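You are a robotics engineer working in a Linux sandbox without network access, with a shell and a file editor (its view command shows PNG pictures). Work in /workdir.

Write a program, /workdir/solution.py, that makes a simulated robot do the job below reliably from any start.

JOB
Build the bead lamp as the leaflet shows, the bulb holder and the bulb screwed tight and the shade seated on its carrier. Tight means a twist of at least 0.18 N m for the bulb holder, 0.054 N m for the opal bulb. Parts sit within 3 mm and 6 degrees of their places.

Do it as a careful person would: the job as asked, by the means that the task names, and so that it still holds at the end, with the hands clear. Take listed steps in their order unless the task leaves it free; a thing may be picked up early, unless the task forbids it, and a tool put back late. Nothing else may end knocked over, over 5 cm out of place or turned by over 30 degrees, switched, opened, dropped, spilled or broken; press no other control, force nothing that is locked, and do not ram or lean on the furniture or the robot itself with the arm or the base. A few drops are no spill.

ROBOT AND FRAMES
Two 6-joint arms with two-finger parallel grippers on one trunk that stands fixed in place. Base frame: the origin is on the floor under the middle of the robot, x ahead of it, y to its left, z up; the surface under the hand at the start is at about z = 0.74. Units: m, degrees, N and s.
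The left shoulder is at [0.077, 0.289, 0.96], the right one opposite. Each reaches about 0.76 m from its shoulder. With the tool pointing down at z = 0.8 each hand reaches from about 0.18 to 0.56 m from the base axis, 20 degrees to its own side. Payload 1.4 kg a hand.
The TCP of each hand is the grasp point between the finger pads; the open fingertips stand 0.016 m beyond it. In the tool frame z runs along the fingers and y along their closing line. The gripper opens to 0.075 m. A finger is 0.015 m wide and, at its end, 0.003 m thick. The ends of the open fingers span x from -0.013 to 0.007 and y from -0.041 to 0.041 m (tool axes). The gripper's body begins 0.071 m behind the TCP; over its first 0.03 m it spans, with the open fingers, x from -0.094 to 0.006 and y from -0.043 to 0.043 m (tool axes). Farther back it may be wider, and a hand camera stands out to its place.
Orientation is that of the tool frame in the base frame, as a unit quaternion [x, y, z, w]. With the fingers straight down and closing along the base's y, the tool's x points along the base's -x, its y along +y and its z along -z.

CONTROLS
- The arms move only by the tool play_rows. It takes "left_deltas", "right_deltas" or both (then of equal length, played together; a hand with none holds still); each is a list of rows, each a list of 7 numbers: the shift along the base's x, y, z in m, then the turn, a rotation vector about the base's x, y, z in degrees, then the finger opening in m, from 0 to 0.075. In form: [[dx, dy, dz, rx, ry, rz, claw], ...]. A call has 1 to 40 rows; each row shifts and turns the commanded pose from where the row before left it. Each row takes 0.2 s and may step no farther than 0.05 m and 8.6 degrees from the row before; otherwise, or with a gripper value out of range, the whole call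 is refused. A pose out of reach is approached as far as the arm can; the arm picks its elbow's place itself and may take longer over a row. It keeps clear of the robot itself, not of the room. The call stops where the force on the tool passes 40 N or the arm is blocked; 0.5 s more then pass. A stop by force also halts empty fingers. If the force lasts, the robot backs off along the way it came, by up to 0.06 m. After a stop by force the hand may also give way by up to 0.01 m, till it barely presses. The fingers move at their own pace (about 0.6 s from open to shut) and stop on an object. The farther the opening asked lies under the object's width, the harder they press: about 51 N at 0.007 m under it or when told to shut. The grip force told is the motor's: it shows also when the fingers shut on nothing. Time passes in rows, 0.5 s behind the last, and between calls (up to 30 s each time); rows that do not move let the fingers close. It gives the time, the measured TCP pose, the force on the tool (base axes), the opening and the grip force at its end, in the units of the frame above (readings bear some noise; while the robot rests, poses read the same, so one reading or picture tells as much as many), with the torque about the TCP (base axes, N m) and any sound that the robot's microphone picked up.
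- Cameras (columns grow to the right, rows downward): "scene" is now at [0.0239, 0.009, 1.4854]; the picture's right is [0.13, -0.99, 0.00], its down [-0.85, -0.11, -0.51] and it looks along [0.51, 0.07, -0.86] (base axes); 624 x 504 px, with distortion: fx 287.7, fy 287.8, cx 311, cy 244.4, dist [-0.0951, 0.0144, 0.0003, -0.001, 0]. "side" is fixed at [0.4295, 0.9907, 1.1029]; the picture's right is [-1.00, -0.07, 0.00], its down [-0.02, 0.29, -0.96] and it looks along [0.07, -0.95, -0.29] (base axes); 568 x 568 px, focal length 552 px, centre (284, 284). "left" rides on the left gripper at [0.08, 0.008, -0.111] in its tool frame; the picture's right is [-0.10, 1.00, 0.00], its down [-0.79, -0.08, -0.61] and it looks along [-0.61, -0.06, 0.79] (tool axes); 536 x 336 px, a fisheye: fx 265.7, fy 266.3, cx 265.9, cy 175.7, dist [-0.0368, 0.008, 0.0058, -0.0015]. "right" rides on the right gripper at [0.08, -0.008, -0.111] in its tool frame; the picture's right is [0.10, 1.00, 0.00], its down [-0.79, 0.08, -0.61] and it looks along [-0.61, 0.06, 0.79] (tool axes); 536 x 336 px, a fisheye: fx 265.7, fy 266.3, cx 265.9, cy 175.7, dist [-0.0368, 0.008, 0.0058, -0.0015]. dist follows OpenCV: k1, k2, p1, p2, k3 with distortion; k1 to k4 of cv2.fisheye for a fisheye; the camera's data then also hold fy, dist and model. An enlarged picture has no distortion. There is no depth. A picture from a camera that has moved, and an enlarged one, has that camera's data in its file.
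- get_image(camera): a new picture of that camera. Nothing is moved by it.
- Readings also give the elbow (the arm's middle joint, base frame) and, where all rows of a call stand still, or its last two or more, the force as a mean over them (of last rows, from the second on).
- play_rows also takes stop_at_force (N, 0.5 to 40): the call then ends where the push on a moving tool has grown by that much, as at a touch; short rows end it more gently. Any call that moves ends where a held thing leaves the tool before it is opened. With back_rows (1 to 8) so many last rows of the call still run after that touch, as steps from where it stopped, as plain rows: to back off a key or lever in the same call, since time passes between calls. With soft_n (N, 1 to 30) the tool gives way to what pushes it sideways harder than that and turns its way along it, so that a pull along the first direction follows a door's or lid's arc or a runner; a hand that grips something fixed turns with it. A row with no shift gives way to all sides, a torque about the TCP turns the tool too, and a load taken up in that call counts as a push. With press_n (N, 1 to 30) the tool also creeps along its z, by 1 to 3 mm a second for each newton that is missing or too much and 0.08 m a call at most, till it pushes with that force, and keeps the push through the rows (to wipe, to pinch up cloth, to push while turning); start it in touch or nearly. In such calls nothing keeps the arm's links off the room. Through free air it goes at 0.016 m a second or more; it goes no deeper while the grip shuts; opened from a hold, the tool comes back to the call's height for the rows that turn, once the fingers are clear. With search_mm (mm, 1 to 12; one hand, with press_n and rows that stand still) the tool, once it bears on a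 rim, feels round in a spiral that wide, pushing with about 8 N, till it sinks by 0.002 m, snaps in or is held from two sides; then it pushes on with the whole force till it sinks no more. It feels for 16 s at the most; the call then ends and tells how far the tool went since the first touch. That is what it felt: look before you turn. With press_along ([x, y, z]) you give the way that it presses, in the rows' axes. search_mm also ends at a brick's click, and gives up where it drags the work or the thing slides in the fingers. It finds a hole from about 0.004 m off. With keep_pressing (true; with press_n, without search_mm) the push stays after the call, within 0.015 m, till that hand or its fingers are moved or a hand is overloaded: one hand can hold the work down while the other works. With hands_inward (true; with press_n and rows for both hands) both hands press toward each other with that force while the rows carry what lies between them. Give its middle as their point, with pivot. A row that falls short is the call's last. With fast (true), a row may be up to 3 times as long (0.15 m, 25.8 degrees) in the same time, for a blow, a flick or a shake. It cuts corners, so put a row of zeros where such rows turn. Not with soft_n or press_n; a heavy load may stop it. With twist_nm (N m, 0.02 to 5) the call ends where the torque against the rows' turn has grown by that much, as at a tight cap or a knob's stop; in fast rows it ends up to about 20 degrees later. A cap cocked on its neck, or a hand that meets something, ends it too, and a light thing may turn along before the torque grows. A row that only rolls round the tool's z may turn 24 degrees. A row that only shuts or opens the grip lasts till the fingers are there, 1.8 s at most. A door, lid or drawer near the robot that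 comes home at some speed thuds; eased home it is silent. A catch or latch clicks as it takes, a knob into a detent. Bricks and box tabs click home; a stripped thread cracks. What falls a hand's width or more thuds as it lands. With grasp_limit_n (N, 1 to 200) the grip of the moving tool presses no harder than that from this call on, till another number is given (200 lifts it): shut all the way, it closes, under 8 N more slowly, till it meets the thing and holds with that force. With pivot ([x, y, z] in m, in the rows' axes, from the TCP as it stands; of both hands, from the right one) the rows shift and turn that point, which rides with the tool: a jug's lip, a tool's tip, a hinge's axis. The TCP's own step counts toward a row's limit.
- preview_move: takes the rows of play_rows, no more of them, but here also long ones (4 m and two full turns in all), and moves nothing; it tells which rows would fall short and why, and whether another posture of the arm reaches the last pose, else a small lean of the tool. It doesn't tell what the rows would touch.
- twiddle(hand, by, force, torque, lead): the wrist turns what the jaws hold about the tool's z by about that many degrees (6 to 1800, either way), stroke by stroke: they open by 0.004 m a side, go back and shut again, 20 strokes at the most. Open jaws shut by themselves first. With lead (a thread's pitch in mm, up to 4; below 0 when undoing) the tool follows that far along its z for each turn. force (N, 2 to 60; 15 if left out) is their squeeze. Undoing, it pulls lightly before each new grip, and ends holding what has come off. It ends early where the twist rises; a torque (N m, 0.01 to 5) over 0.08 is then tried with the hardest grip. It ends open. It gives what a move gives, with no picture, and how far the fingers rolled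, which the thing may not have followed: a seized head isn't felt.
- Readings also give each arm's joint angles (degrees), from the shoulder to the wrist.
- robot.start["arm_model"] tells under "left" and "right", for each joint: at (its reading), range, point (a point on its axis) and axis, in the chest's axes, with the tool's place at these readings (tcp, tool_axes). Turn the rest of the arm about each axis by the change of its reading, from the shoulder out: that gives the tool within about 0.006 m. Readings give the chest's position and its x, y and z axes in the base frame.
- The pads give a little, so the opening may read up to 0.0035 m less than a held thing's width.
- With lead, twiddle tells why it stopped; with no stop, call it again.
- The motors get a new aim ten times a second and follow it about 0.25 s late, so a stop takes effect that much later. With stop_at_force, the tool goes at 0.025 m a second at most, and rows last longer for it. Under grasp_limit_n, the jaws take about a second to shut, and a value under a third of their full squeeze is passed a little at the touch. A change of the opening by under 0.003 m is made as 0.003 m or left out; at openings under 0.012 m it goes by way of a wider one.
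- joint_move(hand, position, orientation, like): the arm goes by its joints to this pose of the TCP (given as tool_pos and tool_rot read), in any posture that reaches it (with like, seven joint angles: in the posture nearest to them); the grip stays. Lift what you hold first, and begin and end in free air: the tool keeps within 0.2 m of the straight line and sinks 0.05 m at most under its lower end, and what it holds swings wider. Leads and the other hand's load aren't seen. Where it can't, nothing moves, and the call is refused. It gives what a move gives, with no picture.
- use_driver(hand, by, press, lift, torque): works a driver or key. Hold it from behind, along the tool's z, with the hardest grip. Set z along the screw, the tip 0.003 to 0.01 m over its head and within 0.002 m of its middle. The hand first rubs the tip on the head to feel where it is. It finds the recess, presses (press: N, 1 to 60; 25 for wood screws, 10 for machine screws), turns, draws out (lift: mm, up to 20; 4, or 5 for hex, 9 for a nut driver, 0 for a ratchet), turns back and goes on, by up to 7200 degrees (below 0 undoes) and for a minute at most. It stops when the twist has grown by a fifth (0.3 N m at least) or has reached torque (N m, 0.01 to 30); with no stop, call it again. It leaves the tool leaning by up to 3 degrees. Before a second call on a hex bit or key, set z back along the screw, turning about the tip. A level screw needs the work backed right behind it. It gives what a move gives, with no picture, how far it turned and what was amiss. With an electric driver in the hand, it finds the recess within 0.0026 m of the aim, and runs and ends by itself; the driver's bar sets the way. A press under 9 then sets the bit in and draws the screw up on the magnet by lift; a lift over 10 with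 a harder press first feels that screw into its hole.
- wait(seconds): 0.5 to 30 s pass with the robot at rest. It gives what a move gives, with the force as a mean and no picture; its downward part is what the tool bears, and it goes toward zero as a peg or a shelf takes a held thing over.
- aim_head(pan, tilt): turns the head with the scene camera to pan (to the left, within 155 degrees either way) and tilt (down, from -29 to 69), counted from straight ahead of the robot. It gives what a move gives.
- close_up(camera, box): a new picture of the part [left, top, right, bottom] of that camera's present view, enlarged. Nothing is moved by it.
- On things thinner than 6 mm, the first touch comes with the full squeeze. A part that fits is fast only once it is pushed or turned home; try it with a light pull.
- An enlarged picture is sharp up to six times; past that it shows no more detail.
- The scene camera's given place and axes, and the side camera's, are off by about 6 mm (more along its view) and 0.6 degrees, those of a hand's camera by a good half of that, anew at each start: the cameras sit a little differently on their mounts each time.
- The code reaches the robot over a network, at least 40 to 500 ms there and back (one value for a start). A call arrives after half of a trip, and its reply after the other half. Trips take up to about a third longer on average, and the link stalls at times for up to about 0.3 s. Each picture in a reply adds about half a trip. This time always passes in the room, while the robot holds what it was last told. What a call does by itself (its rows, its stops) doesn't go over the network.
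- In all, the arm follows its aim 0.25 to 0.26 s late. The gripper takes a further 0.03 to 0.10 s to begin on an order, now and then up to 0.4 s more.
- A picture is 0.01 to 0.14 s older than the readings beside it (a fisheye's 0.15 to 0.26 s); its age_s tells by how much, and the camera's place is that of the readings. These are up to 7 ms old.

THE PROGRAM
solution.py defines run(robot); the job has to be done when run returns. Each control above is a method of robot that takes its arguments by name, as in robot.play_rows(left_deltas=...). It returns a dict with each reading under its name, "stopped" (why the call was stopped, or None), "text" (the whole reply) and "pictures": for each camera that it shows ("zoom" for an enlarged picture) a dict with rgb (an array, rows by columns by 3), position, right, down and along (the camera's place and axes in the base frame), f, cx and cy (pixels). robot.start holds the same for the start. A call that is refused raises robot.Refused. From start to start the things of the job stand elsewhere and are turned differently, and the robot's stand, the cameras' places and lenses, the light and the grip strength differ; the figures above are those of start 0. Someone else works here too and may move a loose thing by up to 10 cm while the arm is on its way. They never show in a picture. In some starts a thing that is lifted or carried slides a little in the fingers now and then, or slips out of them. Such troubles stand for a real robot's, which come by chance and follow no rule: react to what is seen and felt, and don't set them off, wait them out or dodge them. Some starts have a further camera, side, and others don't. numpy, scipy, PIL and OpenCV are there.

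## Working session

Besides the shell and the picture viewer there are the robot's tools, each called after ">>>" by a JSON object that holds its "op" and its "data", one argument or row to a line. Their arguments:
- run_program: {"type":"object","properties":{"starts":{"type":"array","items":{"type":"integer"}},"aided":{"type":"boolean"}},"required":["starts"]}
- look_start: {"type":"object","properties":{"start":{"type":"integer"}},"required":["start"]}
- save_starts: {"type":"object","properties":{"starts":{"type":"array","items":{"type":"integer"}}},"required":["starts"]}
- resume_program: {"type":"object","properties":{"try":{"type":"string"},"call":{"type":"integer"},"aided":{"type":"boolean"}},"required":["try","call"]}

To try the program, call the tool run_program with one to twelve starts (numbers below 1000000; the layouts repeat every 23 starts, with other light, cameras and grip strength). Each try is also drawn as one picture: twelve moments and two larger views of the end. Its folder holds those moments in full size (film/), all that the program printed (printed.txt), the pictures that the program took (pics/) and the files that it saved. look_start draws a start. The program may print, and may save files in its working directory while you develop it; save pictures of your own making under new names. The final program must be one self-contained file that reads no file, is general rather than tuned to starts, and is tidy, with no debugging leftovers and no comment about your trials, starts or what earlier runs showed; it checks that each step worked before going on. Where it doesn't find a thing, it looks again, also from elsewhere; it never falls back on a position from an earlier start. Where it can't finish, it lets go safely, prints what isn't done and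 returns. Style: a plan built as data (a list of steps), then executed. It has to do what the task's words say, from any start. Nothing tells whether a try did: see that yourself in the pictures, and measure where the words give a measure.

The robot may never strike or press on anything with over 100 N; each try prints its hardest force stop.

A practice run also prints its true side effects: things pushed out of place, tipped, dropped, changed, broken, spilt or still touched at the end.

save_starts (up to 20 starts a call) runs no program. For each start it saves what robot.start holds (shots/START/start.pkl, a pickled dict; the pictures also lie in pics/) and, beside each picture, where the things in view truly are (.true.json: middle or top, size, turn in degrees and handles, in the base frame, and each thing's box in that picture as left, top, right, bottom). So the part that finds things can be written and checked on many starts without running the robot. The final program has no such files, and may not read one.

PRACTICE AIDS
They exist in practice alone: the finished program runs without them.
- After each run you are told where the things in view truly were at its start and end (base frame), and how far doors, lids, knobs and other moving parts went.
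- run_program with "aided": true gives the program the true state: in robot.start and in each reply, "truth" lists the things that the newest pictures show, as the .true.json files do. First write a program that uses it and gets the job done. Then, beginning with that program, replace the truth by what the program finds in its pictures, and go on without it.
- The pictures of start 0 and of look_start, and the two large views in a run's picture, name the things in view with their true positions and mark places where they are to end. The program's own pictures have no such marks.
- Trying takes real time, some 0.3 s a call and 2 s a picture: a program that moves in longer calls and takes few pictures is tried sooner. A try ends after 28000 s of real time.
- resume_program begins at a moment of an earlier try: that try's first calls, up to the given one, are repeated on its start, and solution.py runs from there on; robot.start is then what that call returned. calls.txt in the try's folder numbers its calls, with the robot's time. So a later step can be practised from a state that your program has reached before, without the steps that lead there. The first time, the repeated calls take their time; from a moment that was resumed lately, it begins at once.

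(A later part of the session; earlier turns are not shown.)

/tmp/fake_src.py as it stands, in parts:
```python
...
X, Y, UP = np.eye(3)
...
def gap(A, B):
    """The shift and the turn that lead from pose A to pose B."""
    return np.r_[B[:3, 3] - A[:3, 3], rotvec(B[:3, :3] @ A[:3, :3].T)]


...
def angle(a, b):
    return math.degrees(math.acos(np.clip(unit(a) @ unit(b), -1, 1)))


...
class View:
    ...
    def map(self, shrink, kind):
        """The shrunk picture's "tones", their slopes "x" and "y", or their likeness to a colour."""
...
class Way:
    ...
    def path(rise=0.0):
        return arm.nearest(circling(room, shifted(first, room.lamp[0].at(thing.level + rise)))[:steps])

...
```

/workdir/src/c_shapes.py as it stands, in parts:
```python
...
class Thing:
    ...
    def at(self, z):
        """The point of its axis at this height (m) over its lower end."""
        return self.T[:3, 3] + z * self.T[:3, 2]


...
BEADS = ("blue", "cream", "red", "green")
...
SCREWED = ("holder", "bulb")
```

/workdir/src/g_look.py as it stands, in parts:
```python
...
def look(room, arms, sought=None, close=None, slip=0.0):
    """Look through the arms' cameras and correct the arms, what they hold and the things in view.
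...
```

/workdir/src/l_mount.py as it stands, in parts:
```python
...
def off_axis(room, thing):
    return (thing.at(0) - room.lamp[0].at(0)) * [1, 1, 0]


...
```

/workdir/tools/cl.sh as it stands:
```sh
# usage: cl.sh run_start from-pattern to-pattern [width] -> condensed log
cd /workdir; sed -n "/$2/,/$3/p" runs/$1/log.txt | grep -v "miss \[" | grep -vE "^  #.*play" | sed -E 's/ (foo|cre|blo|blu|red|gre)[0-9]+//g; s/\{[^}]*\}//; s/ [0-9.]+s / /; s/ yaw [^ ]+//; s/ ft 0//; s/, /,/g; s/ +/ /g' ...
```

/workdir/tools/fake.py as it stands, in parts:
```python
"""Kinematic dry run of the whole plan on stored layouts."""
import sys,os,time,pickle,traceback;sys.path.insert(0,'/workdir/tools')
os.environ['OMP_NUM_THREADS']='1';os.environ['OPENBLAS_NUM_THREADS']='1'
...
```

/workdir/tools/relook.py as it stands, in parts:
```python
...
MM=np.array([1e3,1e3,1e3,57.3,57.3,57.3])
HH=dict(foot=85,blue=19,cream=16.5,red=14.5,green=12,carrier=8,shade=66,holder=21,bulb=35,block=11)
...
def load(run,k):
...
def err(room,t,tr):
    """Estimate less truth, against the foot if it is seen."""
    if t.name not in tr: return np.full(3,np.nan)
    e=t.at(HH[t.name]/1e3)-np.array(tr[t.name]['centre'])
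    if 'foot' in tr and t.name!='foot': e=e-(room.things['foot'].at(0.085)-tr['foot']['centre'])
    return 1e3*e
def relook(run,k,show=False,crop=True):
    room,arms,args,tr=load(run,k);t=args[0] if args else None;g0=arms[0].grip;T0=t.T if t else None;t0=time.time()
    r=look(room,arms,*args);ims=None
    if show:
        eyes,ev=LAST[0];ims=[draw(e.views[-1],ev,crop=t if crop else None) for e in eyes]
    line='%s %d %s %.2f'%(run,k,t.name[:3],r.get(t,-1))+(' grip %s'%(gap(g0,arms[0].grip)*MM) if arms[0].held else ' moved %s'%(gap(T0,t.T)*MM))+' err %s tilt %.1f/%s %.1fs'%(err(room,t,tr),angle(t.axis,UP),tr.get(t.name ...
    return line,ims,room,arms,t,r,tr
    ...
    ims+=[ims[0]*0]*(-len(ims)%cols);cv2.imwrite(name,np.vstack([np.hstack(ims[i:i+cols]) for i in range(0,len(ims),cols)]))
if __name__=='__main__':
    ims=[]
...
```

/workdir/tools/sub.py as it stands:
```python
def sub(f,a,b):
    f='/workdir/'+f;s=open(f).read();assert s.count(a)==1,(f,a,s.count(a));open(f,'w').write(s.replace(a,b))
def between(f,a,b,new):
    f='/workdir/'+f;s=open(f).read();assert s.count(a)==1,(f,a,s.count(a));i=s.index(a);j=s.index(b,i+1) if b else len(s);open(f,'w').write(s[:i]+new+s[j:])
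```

View /workdir/view/a.png

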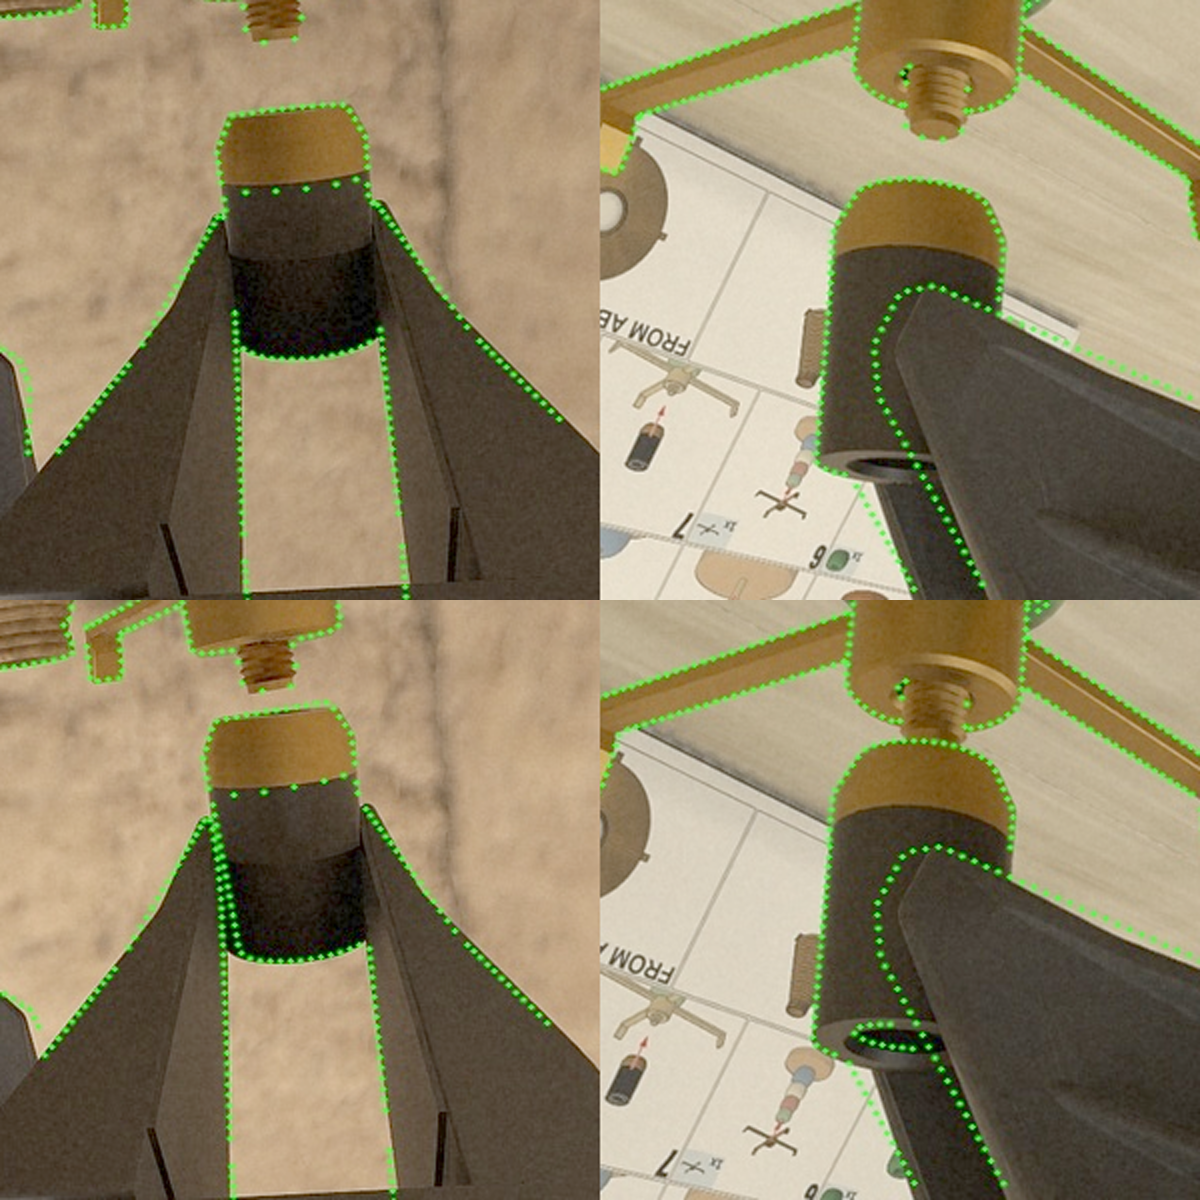

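```bash
cd /workdir; ls runs/026_start36/pics/*.png | xargs -n1 basename | sed -n '1,22p' | tr '\n' ' '; echo; ls runs/026_start36/pics/*.png | xargs -n1 basename | tail -14 | tr '\n' ' '; echo; head -20 runs/026_start36/calls.txt | cut -c1-70; tail -16 runs/026_start36/calls.txt | cut -c1-70; grep -n "^look" runs/026_start36/log.txt | wc -l
```

```text
000_left.png 000_right.png 000_scene.png 000_side.png 001_right.png 002_left.png 010_scene.png 011_zoom.png 012_zoom.png 013_zoom.png 014_zoom.png 015_zoom.png 016_zoom.png 019_right.png 020_zoom.png 022_right.png 023_zoom.png 029_right.png 030_zoom.png 033_right.png 034_zoom.png 042_right.png 
420_zoom.png 421_zoom.png 423_left.png 425_left.png 429_left.png 430_zoom.png 433_left.png 434_zoom.png 435_right.png 436_zoom.png 437_left.png 439_zoom.png 440_right.png 441_zoom.png 
1 0.1 s get_image
2 0.3 s get_image
3 3.3 s play_rows
4 6.2 s play_rows
5 10.0 s play_rows
6 12.8 s play_rows
7 14.0 s aim_head
8 14.2 s get_image
9 14.3 s close_up
10 14.5 s close_up
11 14.7 s close_up
12 14.9 s close_up
13 15.1 s close_up
14 15.2 s close_up
15 34.6 s play_rows
16 34.8 s get_image
17 35.0 s close_up
18 37.3 s play_rows
19 37.4 s get_image
20 37.6 s close_up
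389 543.0 s play_rows
390 547.2 s play_rows
391 547.4 s get_image
392 547.5 s close_up
393 547.7 s get_image
394 547.9 s close_up
395 551.3 s get_image
396 551.5 s close_up
397 551.7 s get_image
398 551.9 s close_up
399 555.9 s play_rows
400 558.0 s play_rows
401 560.1 s play_rows
402 562.4 s play_rows
403 567.3 s play_rows
404 573.0 s play_rows
72
```

```bash
cd /workdir; python3 - <<'E'
import sys; sys.path.insert(0,'tools')
from sub import *
between('tools/relook.py','        s.fs=[f for f','        s.start=','''        fs=[f for f in sorted(glob.glob('/workdir/runs/%s/pics/*.png'%run),key=lambda f:int(os.path.basename(f).split('_')[0])) if not os.path.basename(f).startswith('000')]
        s.fs=fs[sum(int(l.split()[0])<=n and l.split()[3] in('get_image','close_up') for l in open('/workdir/runs/%s/calls.txt'%run)):]
''')
E
rm view/a.png; python3 tools/relook.py 026_start36:69,70,71,72 026_start4:42,43
```

```text
026_start36 69 gre 0.80 moved [ 0.4 -0.2  0.   0.   0.  -0.1] err [ 0.8 -0.3 -0.1] tilt 0.0/0 0.2s
026_start36 70 gre 0.66 grip [ 4.2  1.3 -8.7 -0.6 -4.5  0.3] err [-7.7  5.4  4.3] tilt 4.1/1 0.3s
026_start36 71 gre 0.42 grip [-4.5 -0.2  5.5 -0.  -1.2  0.1] err [0.6 1.4 2.6] tilt 1.3/4 2.8s
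026_start36 72 gre 0.38 grip [ 0.  -0.3  0.   0.1  0.  -0. ] err [0.2 1.3 2.4] tilt 1.3/4 2.4s
026_start4 42 gre 0.58 grip [ 5.3 -0.3 -9.9  0.1 -4.9 -0. ] err [-7.  -7.1  5. ] tilt 3.9/1 0.5s
026_start4 43 gre 0.39 grip [ 0.8  0.4 -1.2  0.1  6.  -0. ] err [-7.3 -4.4  6.3] tilt 4.9/4 2.7s
```

View /workdir/view/a.png

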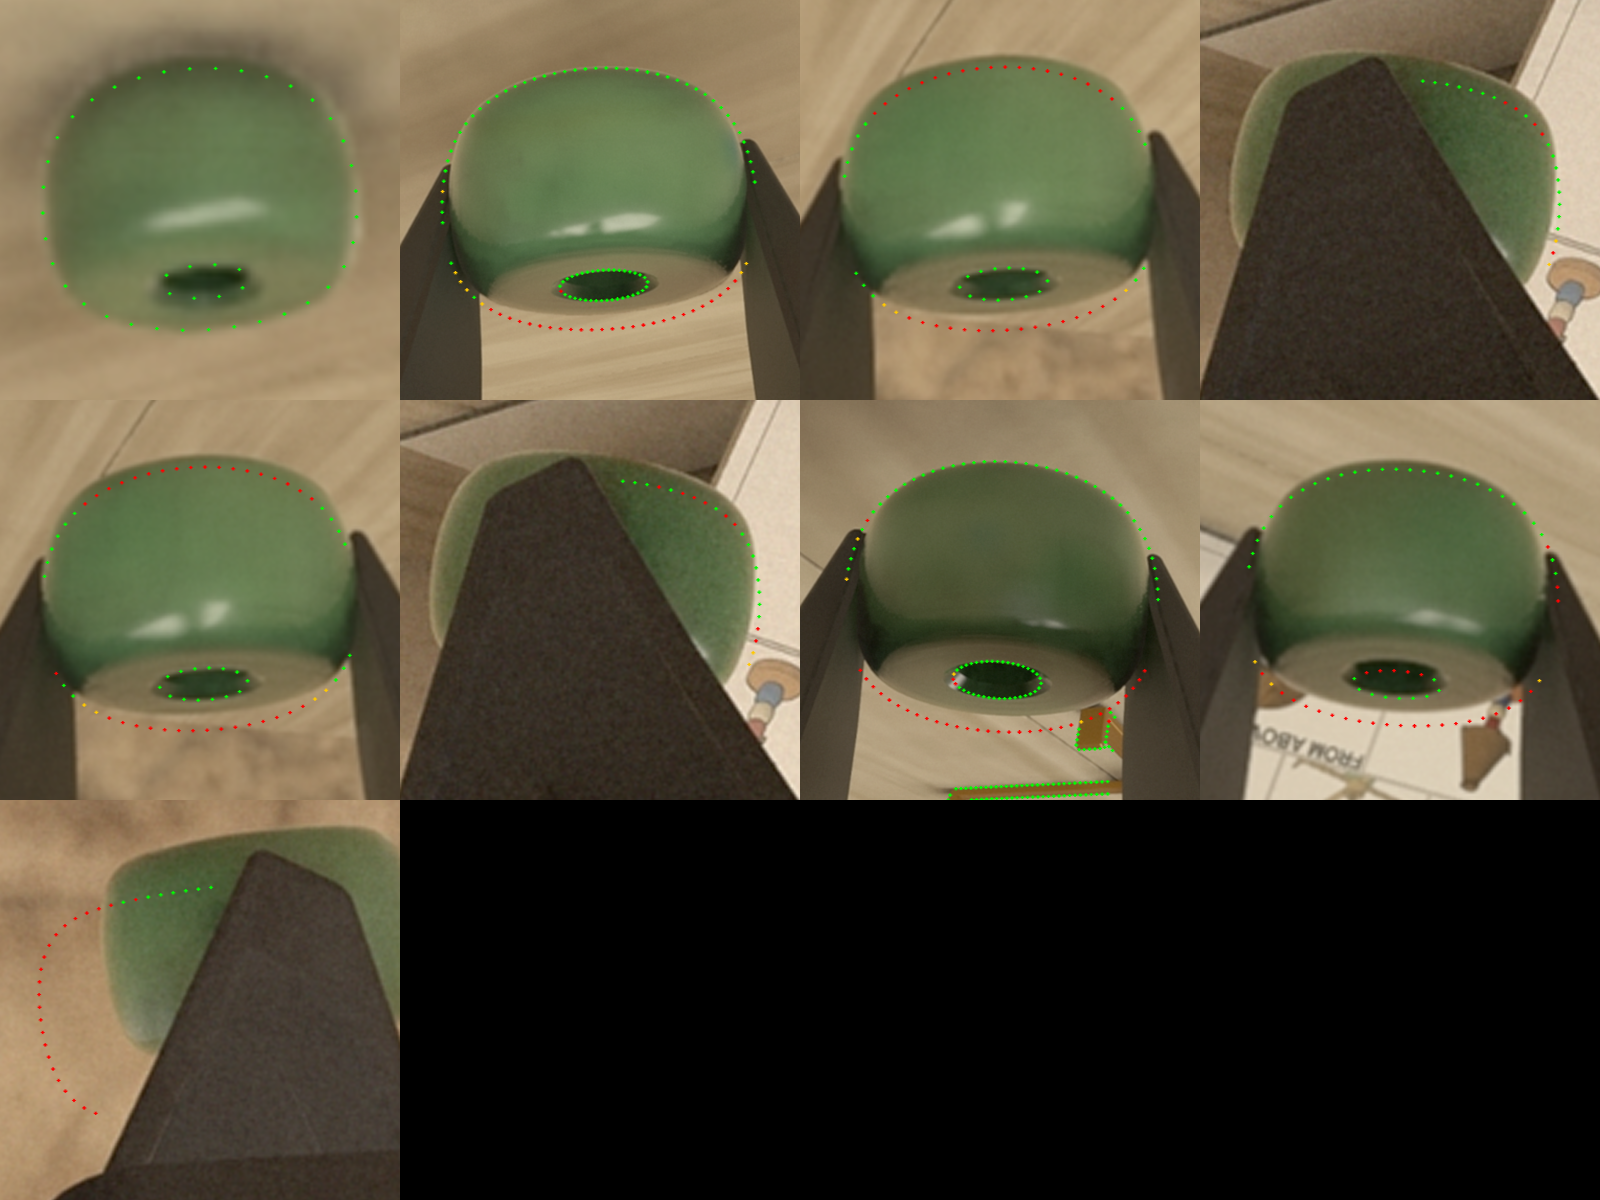

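```bash
cd /workdir; for r in 30 44 10; do grep -E "^look|TROUBLE" runs/026_start$r/log.txt | grep -B1 -E "askew|show on" | grep ^look | sed -E 's/^(look[0-9]+).*\|/\1/' | cut -c1-120; done; rm view/a.png;  python3 tools/relook.py $(for r in 30 44 10; do echo 026_start$r:$(grep -E "^look|TROUBLE" runs/026_start$r/log.txt | grep -B1 -E "askew|show on" | grep -oE "^look[0-9]+" | cut -c5-); done) 025_start5:1 2>&1 | grep -v "^ " | head -4; ls view/a.png
```

```text
look106 sha off [1.8, -2.5] lev 149.9 tilt 0.5 ERR [0.2, -0.3, 0.8] tilt 0 yaw 4.0/-66.0 ft 0
look88 hol off [0.0, 0.0] lev 163.0 tilt 0.0 ERR [0.0, 0.0, 1.1] tilt 0 yaw -146.0/-99.0 ft 0
look91 bul off [-0.4, -0.0] lev 196.1 tilt 0.0 ERR [-352.2, -48.0, 213.2] tilt 70 yaw 118.0/111.0 ft 0
026_start30 106 sha 0.92 moved [ 2.1 -2.3  1.2 -0.2 -0.5 -0.7] err [ 0.2 -0.3  0.8] tilt 0.5/0 0.4s
026_start44 88 car 0.86 moved [  5.3   1.    0.9  -0.2   0.2 -10.4] err [ 0.4 -0.7  1.6] tilt 0.6/0 0.5s
026_start10 91 bul 0.27 moved [ 0.4 -0.3  0.2  0.  -0.  -0. ] err [-352.2  -48.   213.2] tilt 0.0/70 3.4s
Traceback (most recent call last):ls: cannot access 'view/a.png': No such file or directory
```

```bash
cd /workdir; sh tools/cl.sh 026_start10 "SAVED bulb" "STROKE" 400 | sed -E 's/ (sha|hol|car)[0-9]+//g; s/ [lr] \[[^]]*\]//g' | cut -c1-150 | head -24; sh tools/cl.sh 026_start44 "SAVED holder" "STEP" 400 | sed -E 's/ (sha|bul)[0-9]+//g; s/ [lr] \[[^]]*\]//g' | cut -c1-120 | tail -26 | head -16;  python3 tools/relook.py 026_start10:89,90,91 026_start44:88,87 >/dev/null
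```

```text
SAVED bulb 493
>> take right bulb 
look83 bul97 | hol off [-0.3,-0.1] lev 164.3 tilt 0.0 ERR [-0.3,0.3,2.1] tilt 0
look84 bul100 | hol off [-0.0,-0.0] lev 164.3 tilt 0.0 ERR [-0.0,-0.0,2.3] tilt 0
look85 bul93 grip [4.3,-0.7,10.8,0.9,-0.8,0.2] 
>> call_watcher right 
look86 bul75 grip [-1.1,3.5,2.0,0.4,1.2,-6.2] | bul off [7.5,3.7] lev 231.4 tilt 4.2 ERR [7.0,-5.2,-3.7] tilt 43
look87 bul78 grip [0.5,-0.6,-0.0,2.0,1.0,-0.5] | bul off [-3.8,-0.8] lev 216.9 tilt 1.0 ERR [6.2,-5.0,-3.8] tilt 45
>> enter 
>> align 
look88 bul79 grip [-4.9,9.1,-4.7,-3.6,-7.8,-10.9] | bul off [9.7,-0.1] lev 210.0 tilt 13.8 ERR [8.8,-5.0,-2.9] tilt 44
look89 bul80 grip [0.1,-0.0,-0.0,1.3,0.2,-0.6] | bul off [-0.4,0.4] lev 207.0 tilt 0.3 ERR [8.6,-4.7,-4.9] tilt 56
look90 bul86 grip [0.2,2.0,0.0,0.4,0.4,-3.0] | bul off [1.8,1.6] lev 193.1 tilt 3.1 ERR [8.5,-4.7,-4.8] tilt 55
>> seen_on_lamp bulb
look91 bul27 | bul off [-0.4,-0.0] lev 196.1 tilt 0.0 ERR [-352.2,-48.0,213.2] tilt 70
TROUBLE t=788 the bulb doesn't show on the lamp @ screw>thread
>> recover 
>> free_hand right
>> free_hand left
SURVEY 3 front 0.216 1.5s
>> take left bulb 
look92 bul92 | hol off [0.0,0.0] lev 162.6 tilt 0.0 ERR [-0.0,0.0,0.6] tilt 0
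look93 bul87 | hol off [0.0,0.0] lev 162.6 tilt 0.0 ERR [-0.0,0.0,0.6] tilt 0
look94 bul89 grip [2.0,-0.1,1.6,0.4,2.7,-0.4] 
look81 car93 hol76 | hol off [0.1,-0.2] lev 167.9 tilt 0.5 ERR [0.3,-0.3,1.9] tilt 0
STROKE holder 41 False [0.05,0.07,0.09,0.09]
look82 car93 hol85 | hol off [0.1,-0.4] lev 166.9 tilt 0.4 ERR [0.2,-0.4,1.8] tilt 0
STROKE holder 41 False [0.08,0.1,0.08,0.09]
look83 car95 hol89 | hol off [0.1,-0.4] lev 166.0 tilt 0.7 ERR [0.2,-0.2,0.9] tilt 0
STROKE holder 41 False [0.11,0.04,0.07,0.04]
look84 car95 hol88 | hol off [0.1,-0.4] lev 165.2 tilt 0.6 ERR [0.2,-0.2,1.2] tilt 0
STROKE holder 41 False [0.09,0.04,0.07,0.09]
look85 car95 hol87 | hol off [0.1,-0.4] lev 164.6 tilt 0.6 ERR [0.3,-0.2,1.5] tilt 0
STROKE holder 41 False [0.07,0.11,0.04,0.04]
look86 car95 hol86 | hol off [0.2,-0.4] lev 163.8 tilt 0.6 ERR [0.3,-0.2,0.8] tilt 0
STROKE holder 41 False [0.08,0.08,0.1,0.15]
look87 car95 hol84 | hol off [0.1,-0.3] lev 163.1 tilt 0.6 ERR [0.2,-0.1,1.0] tilt 0
STROKE holder 41 True [0.5,0.61]
look88 car86 hol21 | hol off [0.0,0.0] lev 163.0 tilt 0.0 ERR [0.0,0.0,1.1] tilt 0
TROUBLE t=748 the holder doesn't show on the lamp @ screw>see_screwed
```

View /workdir/view/a.png

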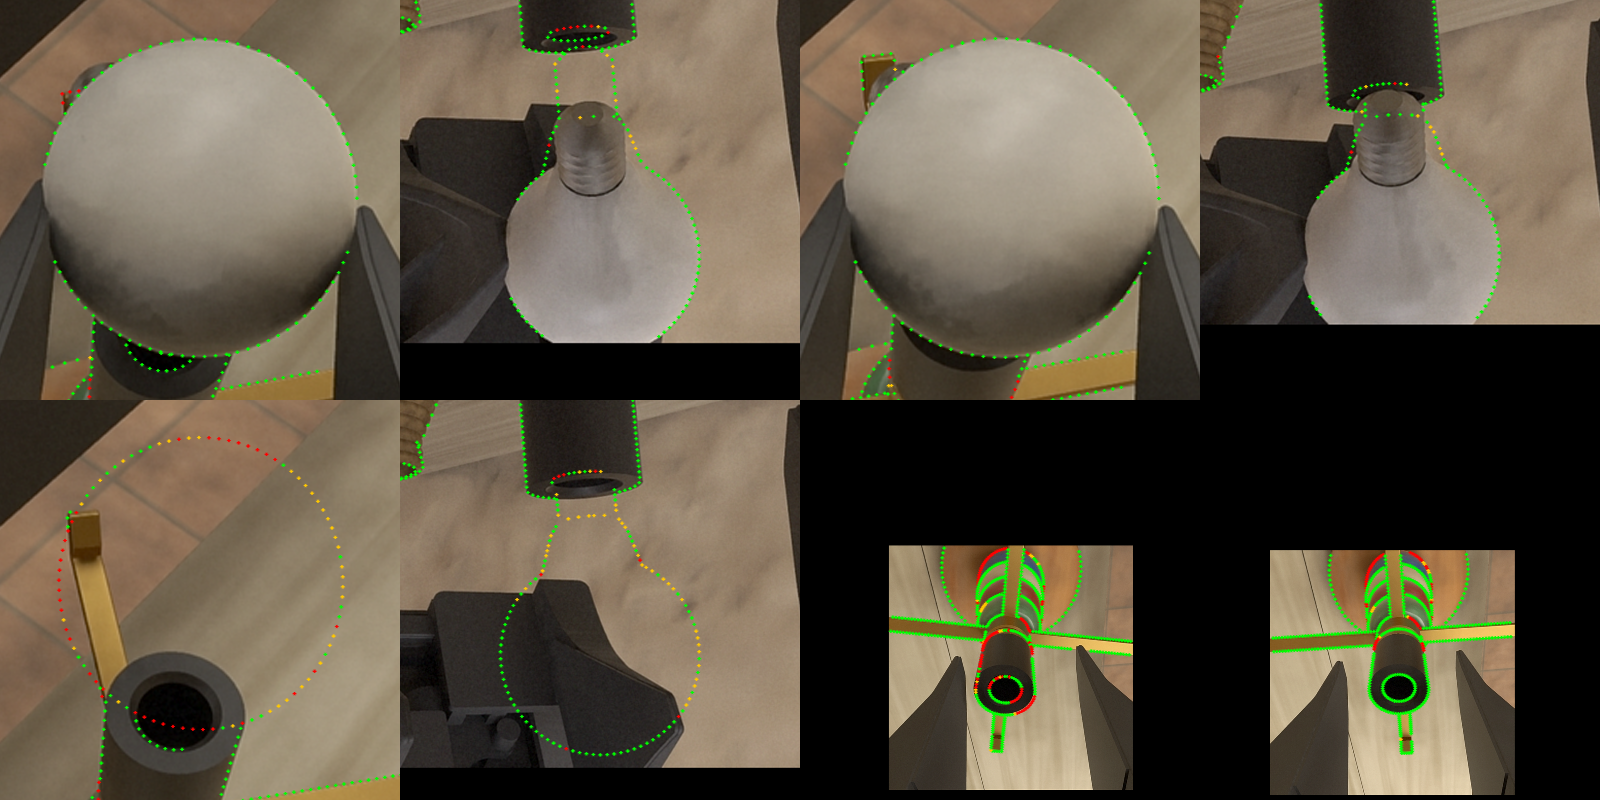

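```bash
cd /workdir; rm view/a.png; python3 tools/relook.py 026_start10:83,84,85,86,87,88; python3 - <<'E'
import pickle
for k in (83,84,85,86):
    d=pickle.load(open('/workdir/runs/026_start10/look%03d.pkl'%k,'rb'));t=d['truth']['bulb'];print(k,t['centre'],t.get('tilt'),t.get('yaw'),d['things']['bulb'][:3,2].round(2))
E
sed -n '/^look84/,/^look86/p' runs/026_start10/log.txt | grep "#" | cut -c1-170
```

```text
026_start10 83 bul 0.97 moved [-0.6  0.4  0.7 -0.   0.1  0.8] err [-0.1  1.1  0.8] tilt 70.2/70 0.6s
026_start10 84 bul 1.00 moved [-0.   0.8 -0.1 -0.   0.   0.7] err [-0.3  1.1  1. ] tilt 70.2/70 0.3s
026_start10 85 bul 0.93 grip [ 4.3 -0.7 10.8  0.9 -0.8  0.2] err [5.6 2.5 7.7] tilt 70.6/29 0.5s
026_start10 86 bul 0.75 grip [-1.1  3.5  2.   0.4  1.2 -6.2] err [ 7.  -5.2 -3.7] tilt 4.2/43 2.9s
026_start10 87 bul 0.78 grip [ 0.5 -0.6 -0.   2.   1.  -0.5] err [ 6.2 -5.  -3.8] tilt 1.0/45 2.9s
026_start10 88 bul 0.79 grip [ -4.9   9.1  -4.7  -3.6  -7.8 -10.9] err [ 8.8 -5.  -2.9] tilt 13.8/44 3.1s
83 [0.458, -0.091, 0.757] 70 82.0 [-0.9   0.26  0.34]
84 [0.458, -0.091, 0.757] 70 82.0 [-0.91  0.25  0.34]
85 [0.448, -0.094, 0.774] 29 97.0 [-0.91  0.24  0.35]
86 [0.301, 0.019, 1.009] 43 59.0 [0.   0.01 1.  ]
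  #501 t=730.4 play r5  [0.443, -0.0851, 0.7668] F [-5.0, -2.1, 1.1] M [-0.06, -0.03, -0.07] 0.0749 0.0  
  #502 t=733.4 play r1 {'grasp_limit_n': 12} [0.4449, -0.0841, 0.766] F [-4.7, -2.1, 1.0] M [-0.02, -0.07, -0.08] 0.0427 11.4  
  #503 t=735.7 play r6  [0.4427, -0.0857, 0.8027] F [-0.9, -0.9, -1.9] M [0.05, -0.05, -0.02] 0.0427 9.7  
  #506 t=742.5 play r27  [0.313, 0.0, 1.0328] F [5.9, -0.5, 0.9] M [-0.06, 0.01, 0.02] 0.0423 7.3  
  #507 t=747.8 play l22  [0.2234, 0.0391, 0.9725] F [1.5, -1.5, 2.0] M [0.08, 0.04, -0.05] 0.0749 0.1  
```

View /workdir/view/a.png

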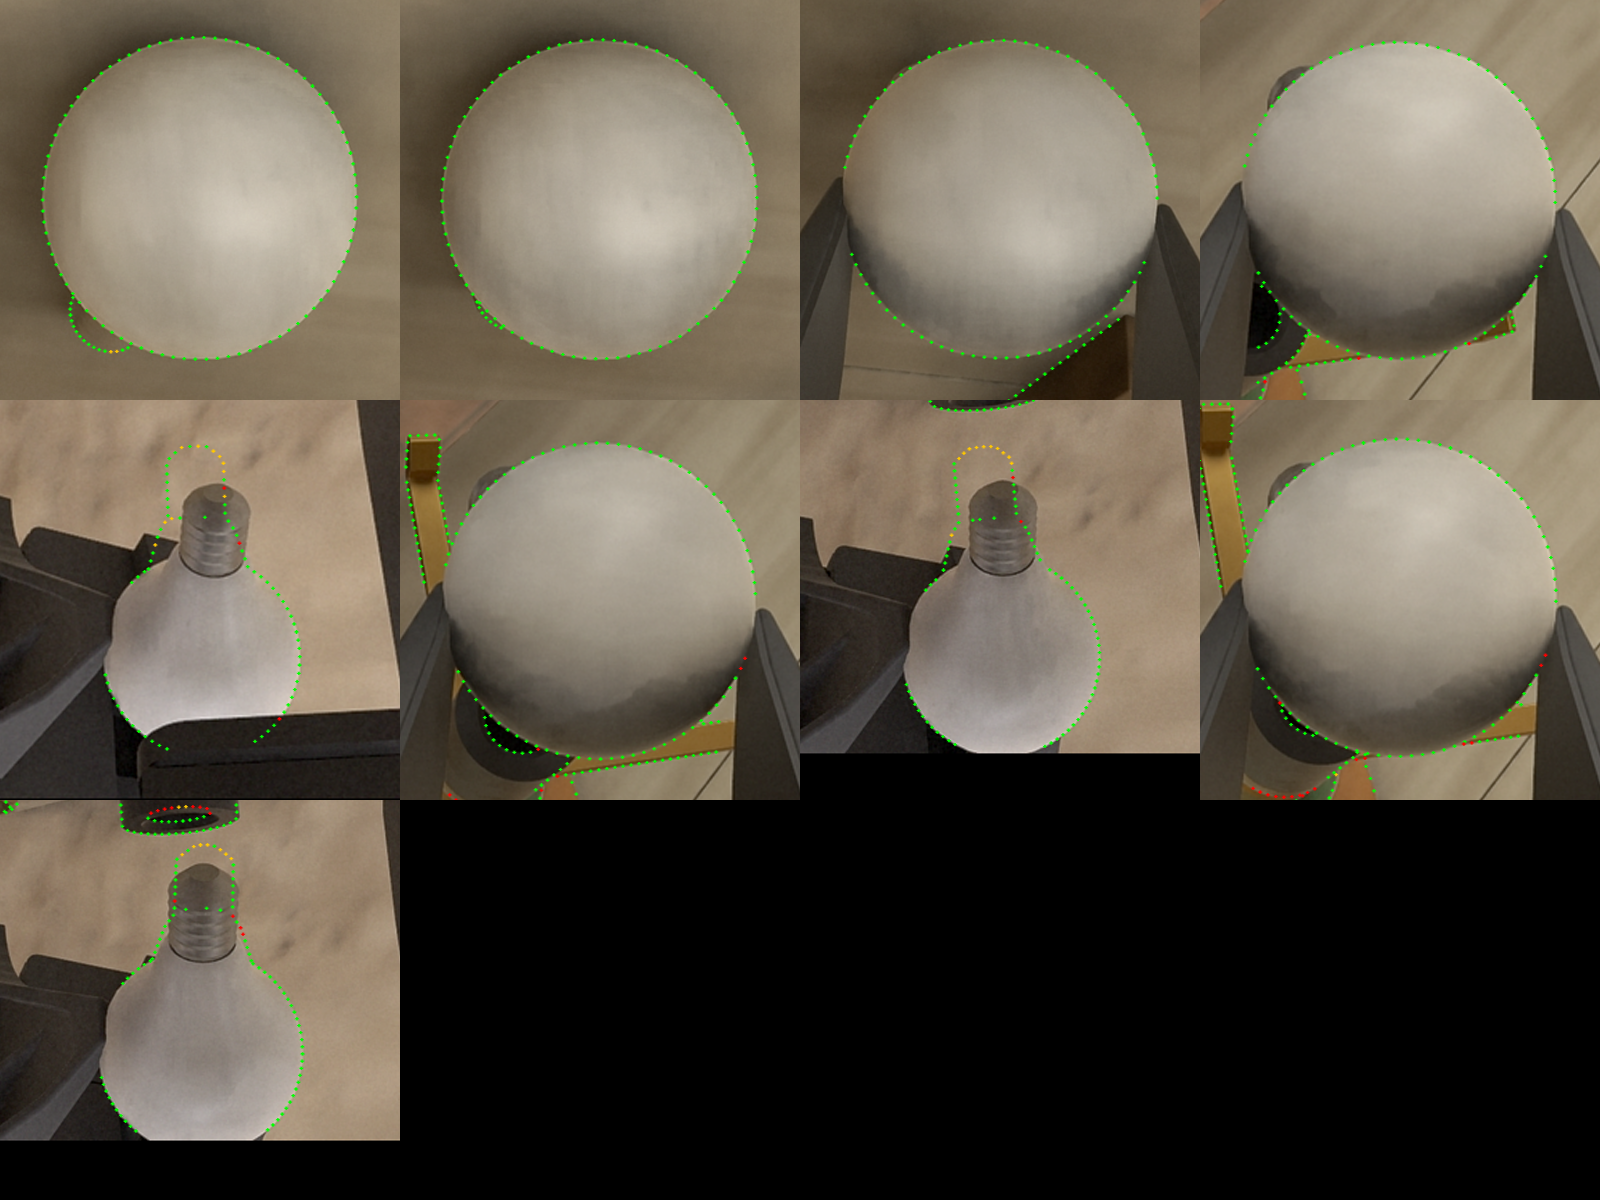

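```bash
cd /workdir; rm -rf /tmp/src0; cp -r src /tmp/src0; cat > tools/regress.py <<'E'
"""regress.py tag runs... : replay all logged looks; summary by kind."""
import sys;sys.path.insert(0,'/workdir/tools')
from relook import *
import relook as RL
from multiprocessing import Pool
def one(job):
    run,k=job
    try:
        room,arms,args,tr=load(run,k)
        if not args: return None
        t=args[0];held=arms[0].held is t;g0=arms[0].grip;t0=time.process_time()
        if t.name=='carrier' and room.lamp and room.lamp[-1].name in SCREWED: t=room.lamp[-1];kind='screw'
        elif held: kind='over' if room.lamp and np.linalg.norm(off_axis(room,t))<0.03 else 'held'
        else: kind='on' if t in room.lamp else 'table'
        if ONLY and not re.search(ONLY,kind+' '+t.name): return None
        r=RL.look(room,arms,*args);e=err(room,t,tr)
        if kind in('held','table') and t.name in tr: e=1e3*(t.at(HH[t.name]/1e3)-tr[t.name]['centre'])
        tt=tr.get(t.name,{}).get('tilt');
        return dict(run=run,k=k,name=t.name,kind=kind,share=r.get(t,-1),e=e,tilt=np.nan if tt is None else angle(t.axis,UP)-tt,grip=gap(g0,arms[0].grip)*MM if held else np.zeros(6),cpu=time.process_time()-t0,n=len(arms))
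    except Exception as x:
        print('EXC',job,repr(x)[:80]);return None
ONLY=os.environ.get('ONLY')
def summary(res,worst=0):
    for kind in('table','held','over','on','screw'):
        for group in(BEADS,('foot',),('carrier',),('holder',),('bulb',),('shade',)):
            R=[r for r in res if r['kind']==kind and r['name'] in group]
            if not R: continue
            sh=np.array([r['share'] for r in R]);E=np.array([r['e'] for r in R]);xy=np.hypot(E[:,0],E[:,1]);tl=np.abs([r['tilt'] for r in R]);g=np.array([np.linalg.norm(r['grip'][:3]) for r in R])
            p=lambda v:'%.1f/%.1f/%.1f'%tuple(np.nanpercentile(v,[50,90,100]))
            print('%-5s %-5s n%3d share %2d/%2d/%2d xy %s z %+.1f %s tilt %s grip %s cpu %.1f'%(kind,group[0][:5],len(R),*(100*np.percentile(sh,[0,10,50])),p(xy),np.nanmedian(E[:,2]),p(np.abs(E[:,2])),p(tl),p(g),np.mean([r['cpu'] for r in R])))
if __name__=='__main__':
    jobs=[(os.path.basename(d),int(f[-7:-4])) for a in sys.argv[2:] for d in sorted(glob.glob('/workdir/runs/%s*'%a)) for f in sorted(glob.glob(d+'/look*.pkl'))]
    with Pool(2) as P: res=[r for r in P.map(one,jobs,4) if r]
    pickle.dump(res,open('/tmp/reg_%s.pkl'%sys.argv[1],'wb'));summary(res)
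E
time SRC=/tmp/src0 timeout 570 python3 tools/regress.py base 026 2>&1 | tail -32
```

```text
table blue  n 72 share  0/73/97 xy 5.8/8.1/75.2 z +0.0 0.0/0.6/0.6 tilt 0.0/0.0/0.0 grip 0.0/0.0/0.0 cpu 0.2
table foot  n 23 share 87/93/97 xy 5.3/7.1/7.3 z +0.0 0.0/0.1/0.1 tilt 0.0/0.0/0.0 grip 0.0/0.0/0.0 cpu 0.2
table carri n 14 share 94/94/97 xy 8.0/9.8/10.4 z +0.0 0.0/0.0/0.1 tilt 0.0/0.0/0.0 grip 0.0/0.0/0.0 cpu 0.1
table holde n 30 share  0/63/67 xy 6.6/8.3/86.3 z +0.6 0.6/1.3/1.8 tilt 0.5/1.5/1.9 grip 0.0/0.0/0.0 cpu 0.5
table bulb  n 25 share 76/80/91 xy 6.7/8.4/12.6 z +1.1 1.1/1.5/1.6 tilt 0.2/1.1/1.4 grip 0.0/0.0/0.0 cpu 0.5
table shade n 37 share -100/79/87 xy 4.9/8.0/119.6 z +0.0 0.0/0.1/149.0 tilt 0.0/0.0/0.0 grip 0.0/0.0/0.0 cpu 0.2
held  blue  n 35 share 51/56/66 xy 8.6/12.7/15.3 z +2.9 2.9/6.2/7.8 tilt 1.9/6.3/7.4 grip 4.0/9.8/11.5 cpu 0.5
held  foot  n 15 share 89/93/97 xy 6.5/8.8/9.2 z +2.6 2.6/3.9/4.1 tilt 0.3/0.8/1.1 grip 0.8/5.2/13.7 cpu 0.2
held  carri n  7 share 95/95/96 xy 8.0/9.8/10.8 z +0.7 0.7/1.2/1.6 tilt 0.1/0.4/0.4 grip 0.9/1.6/1.7 cpu 0.1
held  holde n 17 share 64/70/75 xy 7.3/9.0/10.6 z +1.8 1.8/2.6/2.9 tilt 1.0/3.0/3.8 grip 1.3/2.3/2.6 cpu 0.4
held  bulb  n 14 share 80/82/90 xy 6.9/8.4/12.3 z +0.5 0.6/1.3/7.7 tilt 1.2/7.6/41.6 grip 2.1/6.5/11.6 cpu 1.1
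held  shade n 27 share 57/64/76 xy 5.4/8.6/14.2 z +0.4 0.7/2.3/3.4 tilt 0.4/1.9/4.3 grip 1.5/6.0/14.0 cpu 0.2
over  blue  n179 share 36/56/72 xy 0.9/5.4/8.7 z +0.4 0.5/4.5/7.2 tilt 0.9/5.3/7.8 grip 0.3/3.0/9.3 cpu 1.7
over  carri n 37 share 69/75/87 xy 0.6/1.3/2.5 z +0.6 0.6/1.0/1.2 tilt 0.3/0.4/0.6 grip 0.1/0.3/5.7 cpu 1.5
over  holde n 43 share 50/58/71 xy 0.8/1.2/1.5 z -0.1 0.3/0.7/0.9 tilt 0.5/1.0/1.8 grip 0.3/0.7/25.0 cpu 1.3
over  bulb  n 39 share 74/78/86 xy 0.8/8.1/10.1 z +0.3 0.4/3.1/4.9 tilt 1.6/31.9/55.7 grip 0.7/4.4/11.3 cpu 3.0
over  shade n 42 share 60/70/79 xy 1.2/3.1/7.5 z +0.1 0.4/0.9/3.4 tilt 0.4/0.8/2.9 grip 0.5/2.4/4.1 cpu 0.3
on    blue  n 31 share 52/62/84 xy 0.7/1.0/1.9 z +0.8 0.8/1.4/2.2 tilt 1.3/1.7/1.9 grip 0.0/0.0/0.0 cpu 0.8
on    carri n  7 share 74/78/85 xy 0.9/1.3/1.7 z +0.9 0.9/1.2/1.2 tilt 0.1/0.2/0.3 grip 0.0/0.0/0.0 cpu 1.3
on    holde n  7 share 50/52/56 xy 0.4/0.6/0.7 z +0.1 0.2/0.8/1.2 tilt 0.8/1.3/1.5 grip 0.0/0.0/0.0 cpu 2.0
on    bulb  n  8 share 26/63/87 xy 0.4/107.0/355.5 z +1.2 1.2/65.3/213.2 tilt 0.3/21.6/70.0 grip 0.0/0.0/0.0 cpu 2.6
on    shade n  7 share 80/82/87 xy 0.8/1.1/1.3 z +0.1 0.2/0.7/0.8 tilt 0.4/0.5/0.5 grip 0.0/0.0/0.0 cpu 0.4
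screw holde n 74 share 21/65/75 xy 0.4/0.6/1.6 z +1.0 1.0/1.6/2.5 tilt 0.6/1.2/2.0 grip 0.0/0.0/0.0 cpu 0.8
screw bulb  n 64 share 73/77/89 xy 0.5/1.1/1.3 z -0.3 0.5/1.0/1.2 tilt 0.8/1.9/2.2 grip 0.0/0.0/0.0 cpu 0.8
real	7m12.478s
user	14m1.510s
sys	0m6.760s
```

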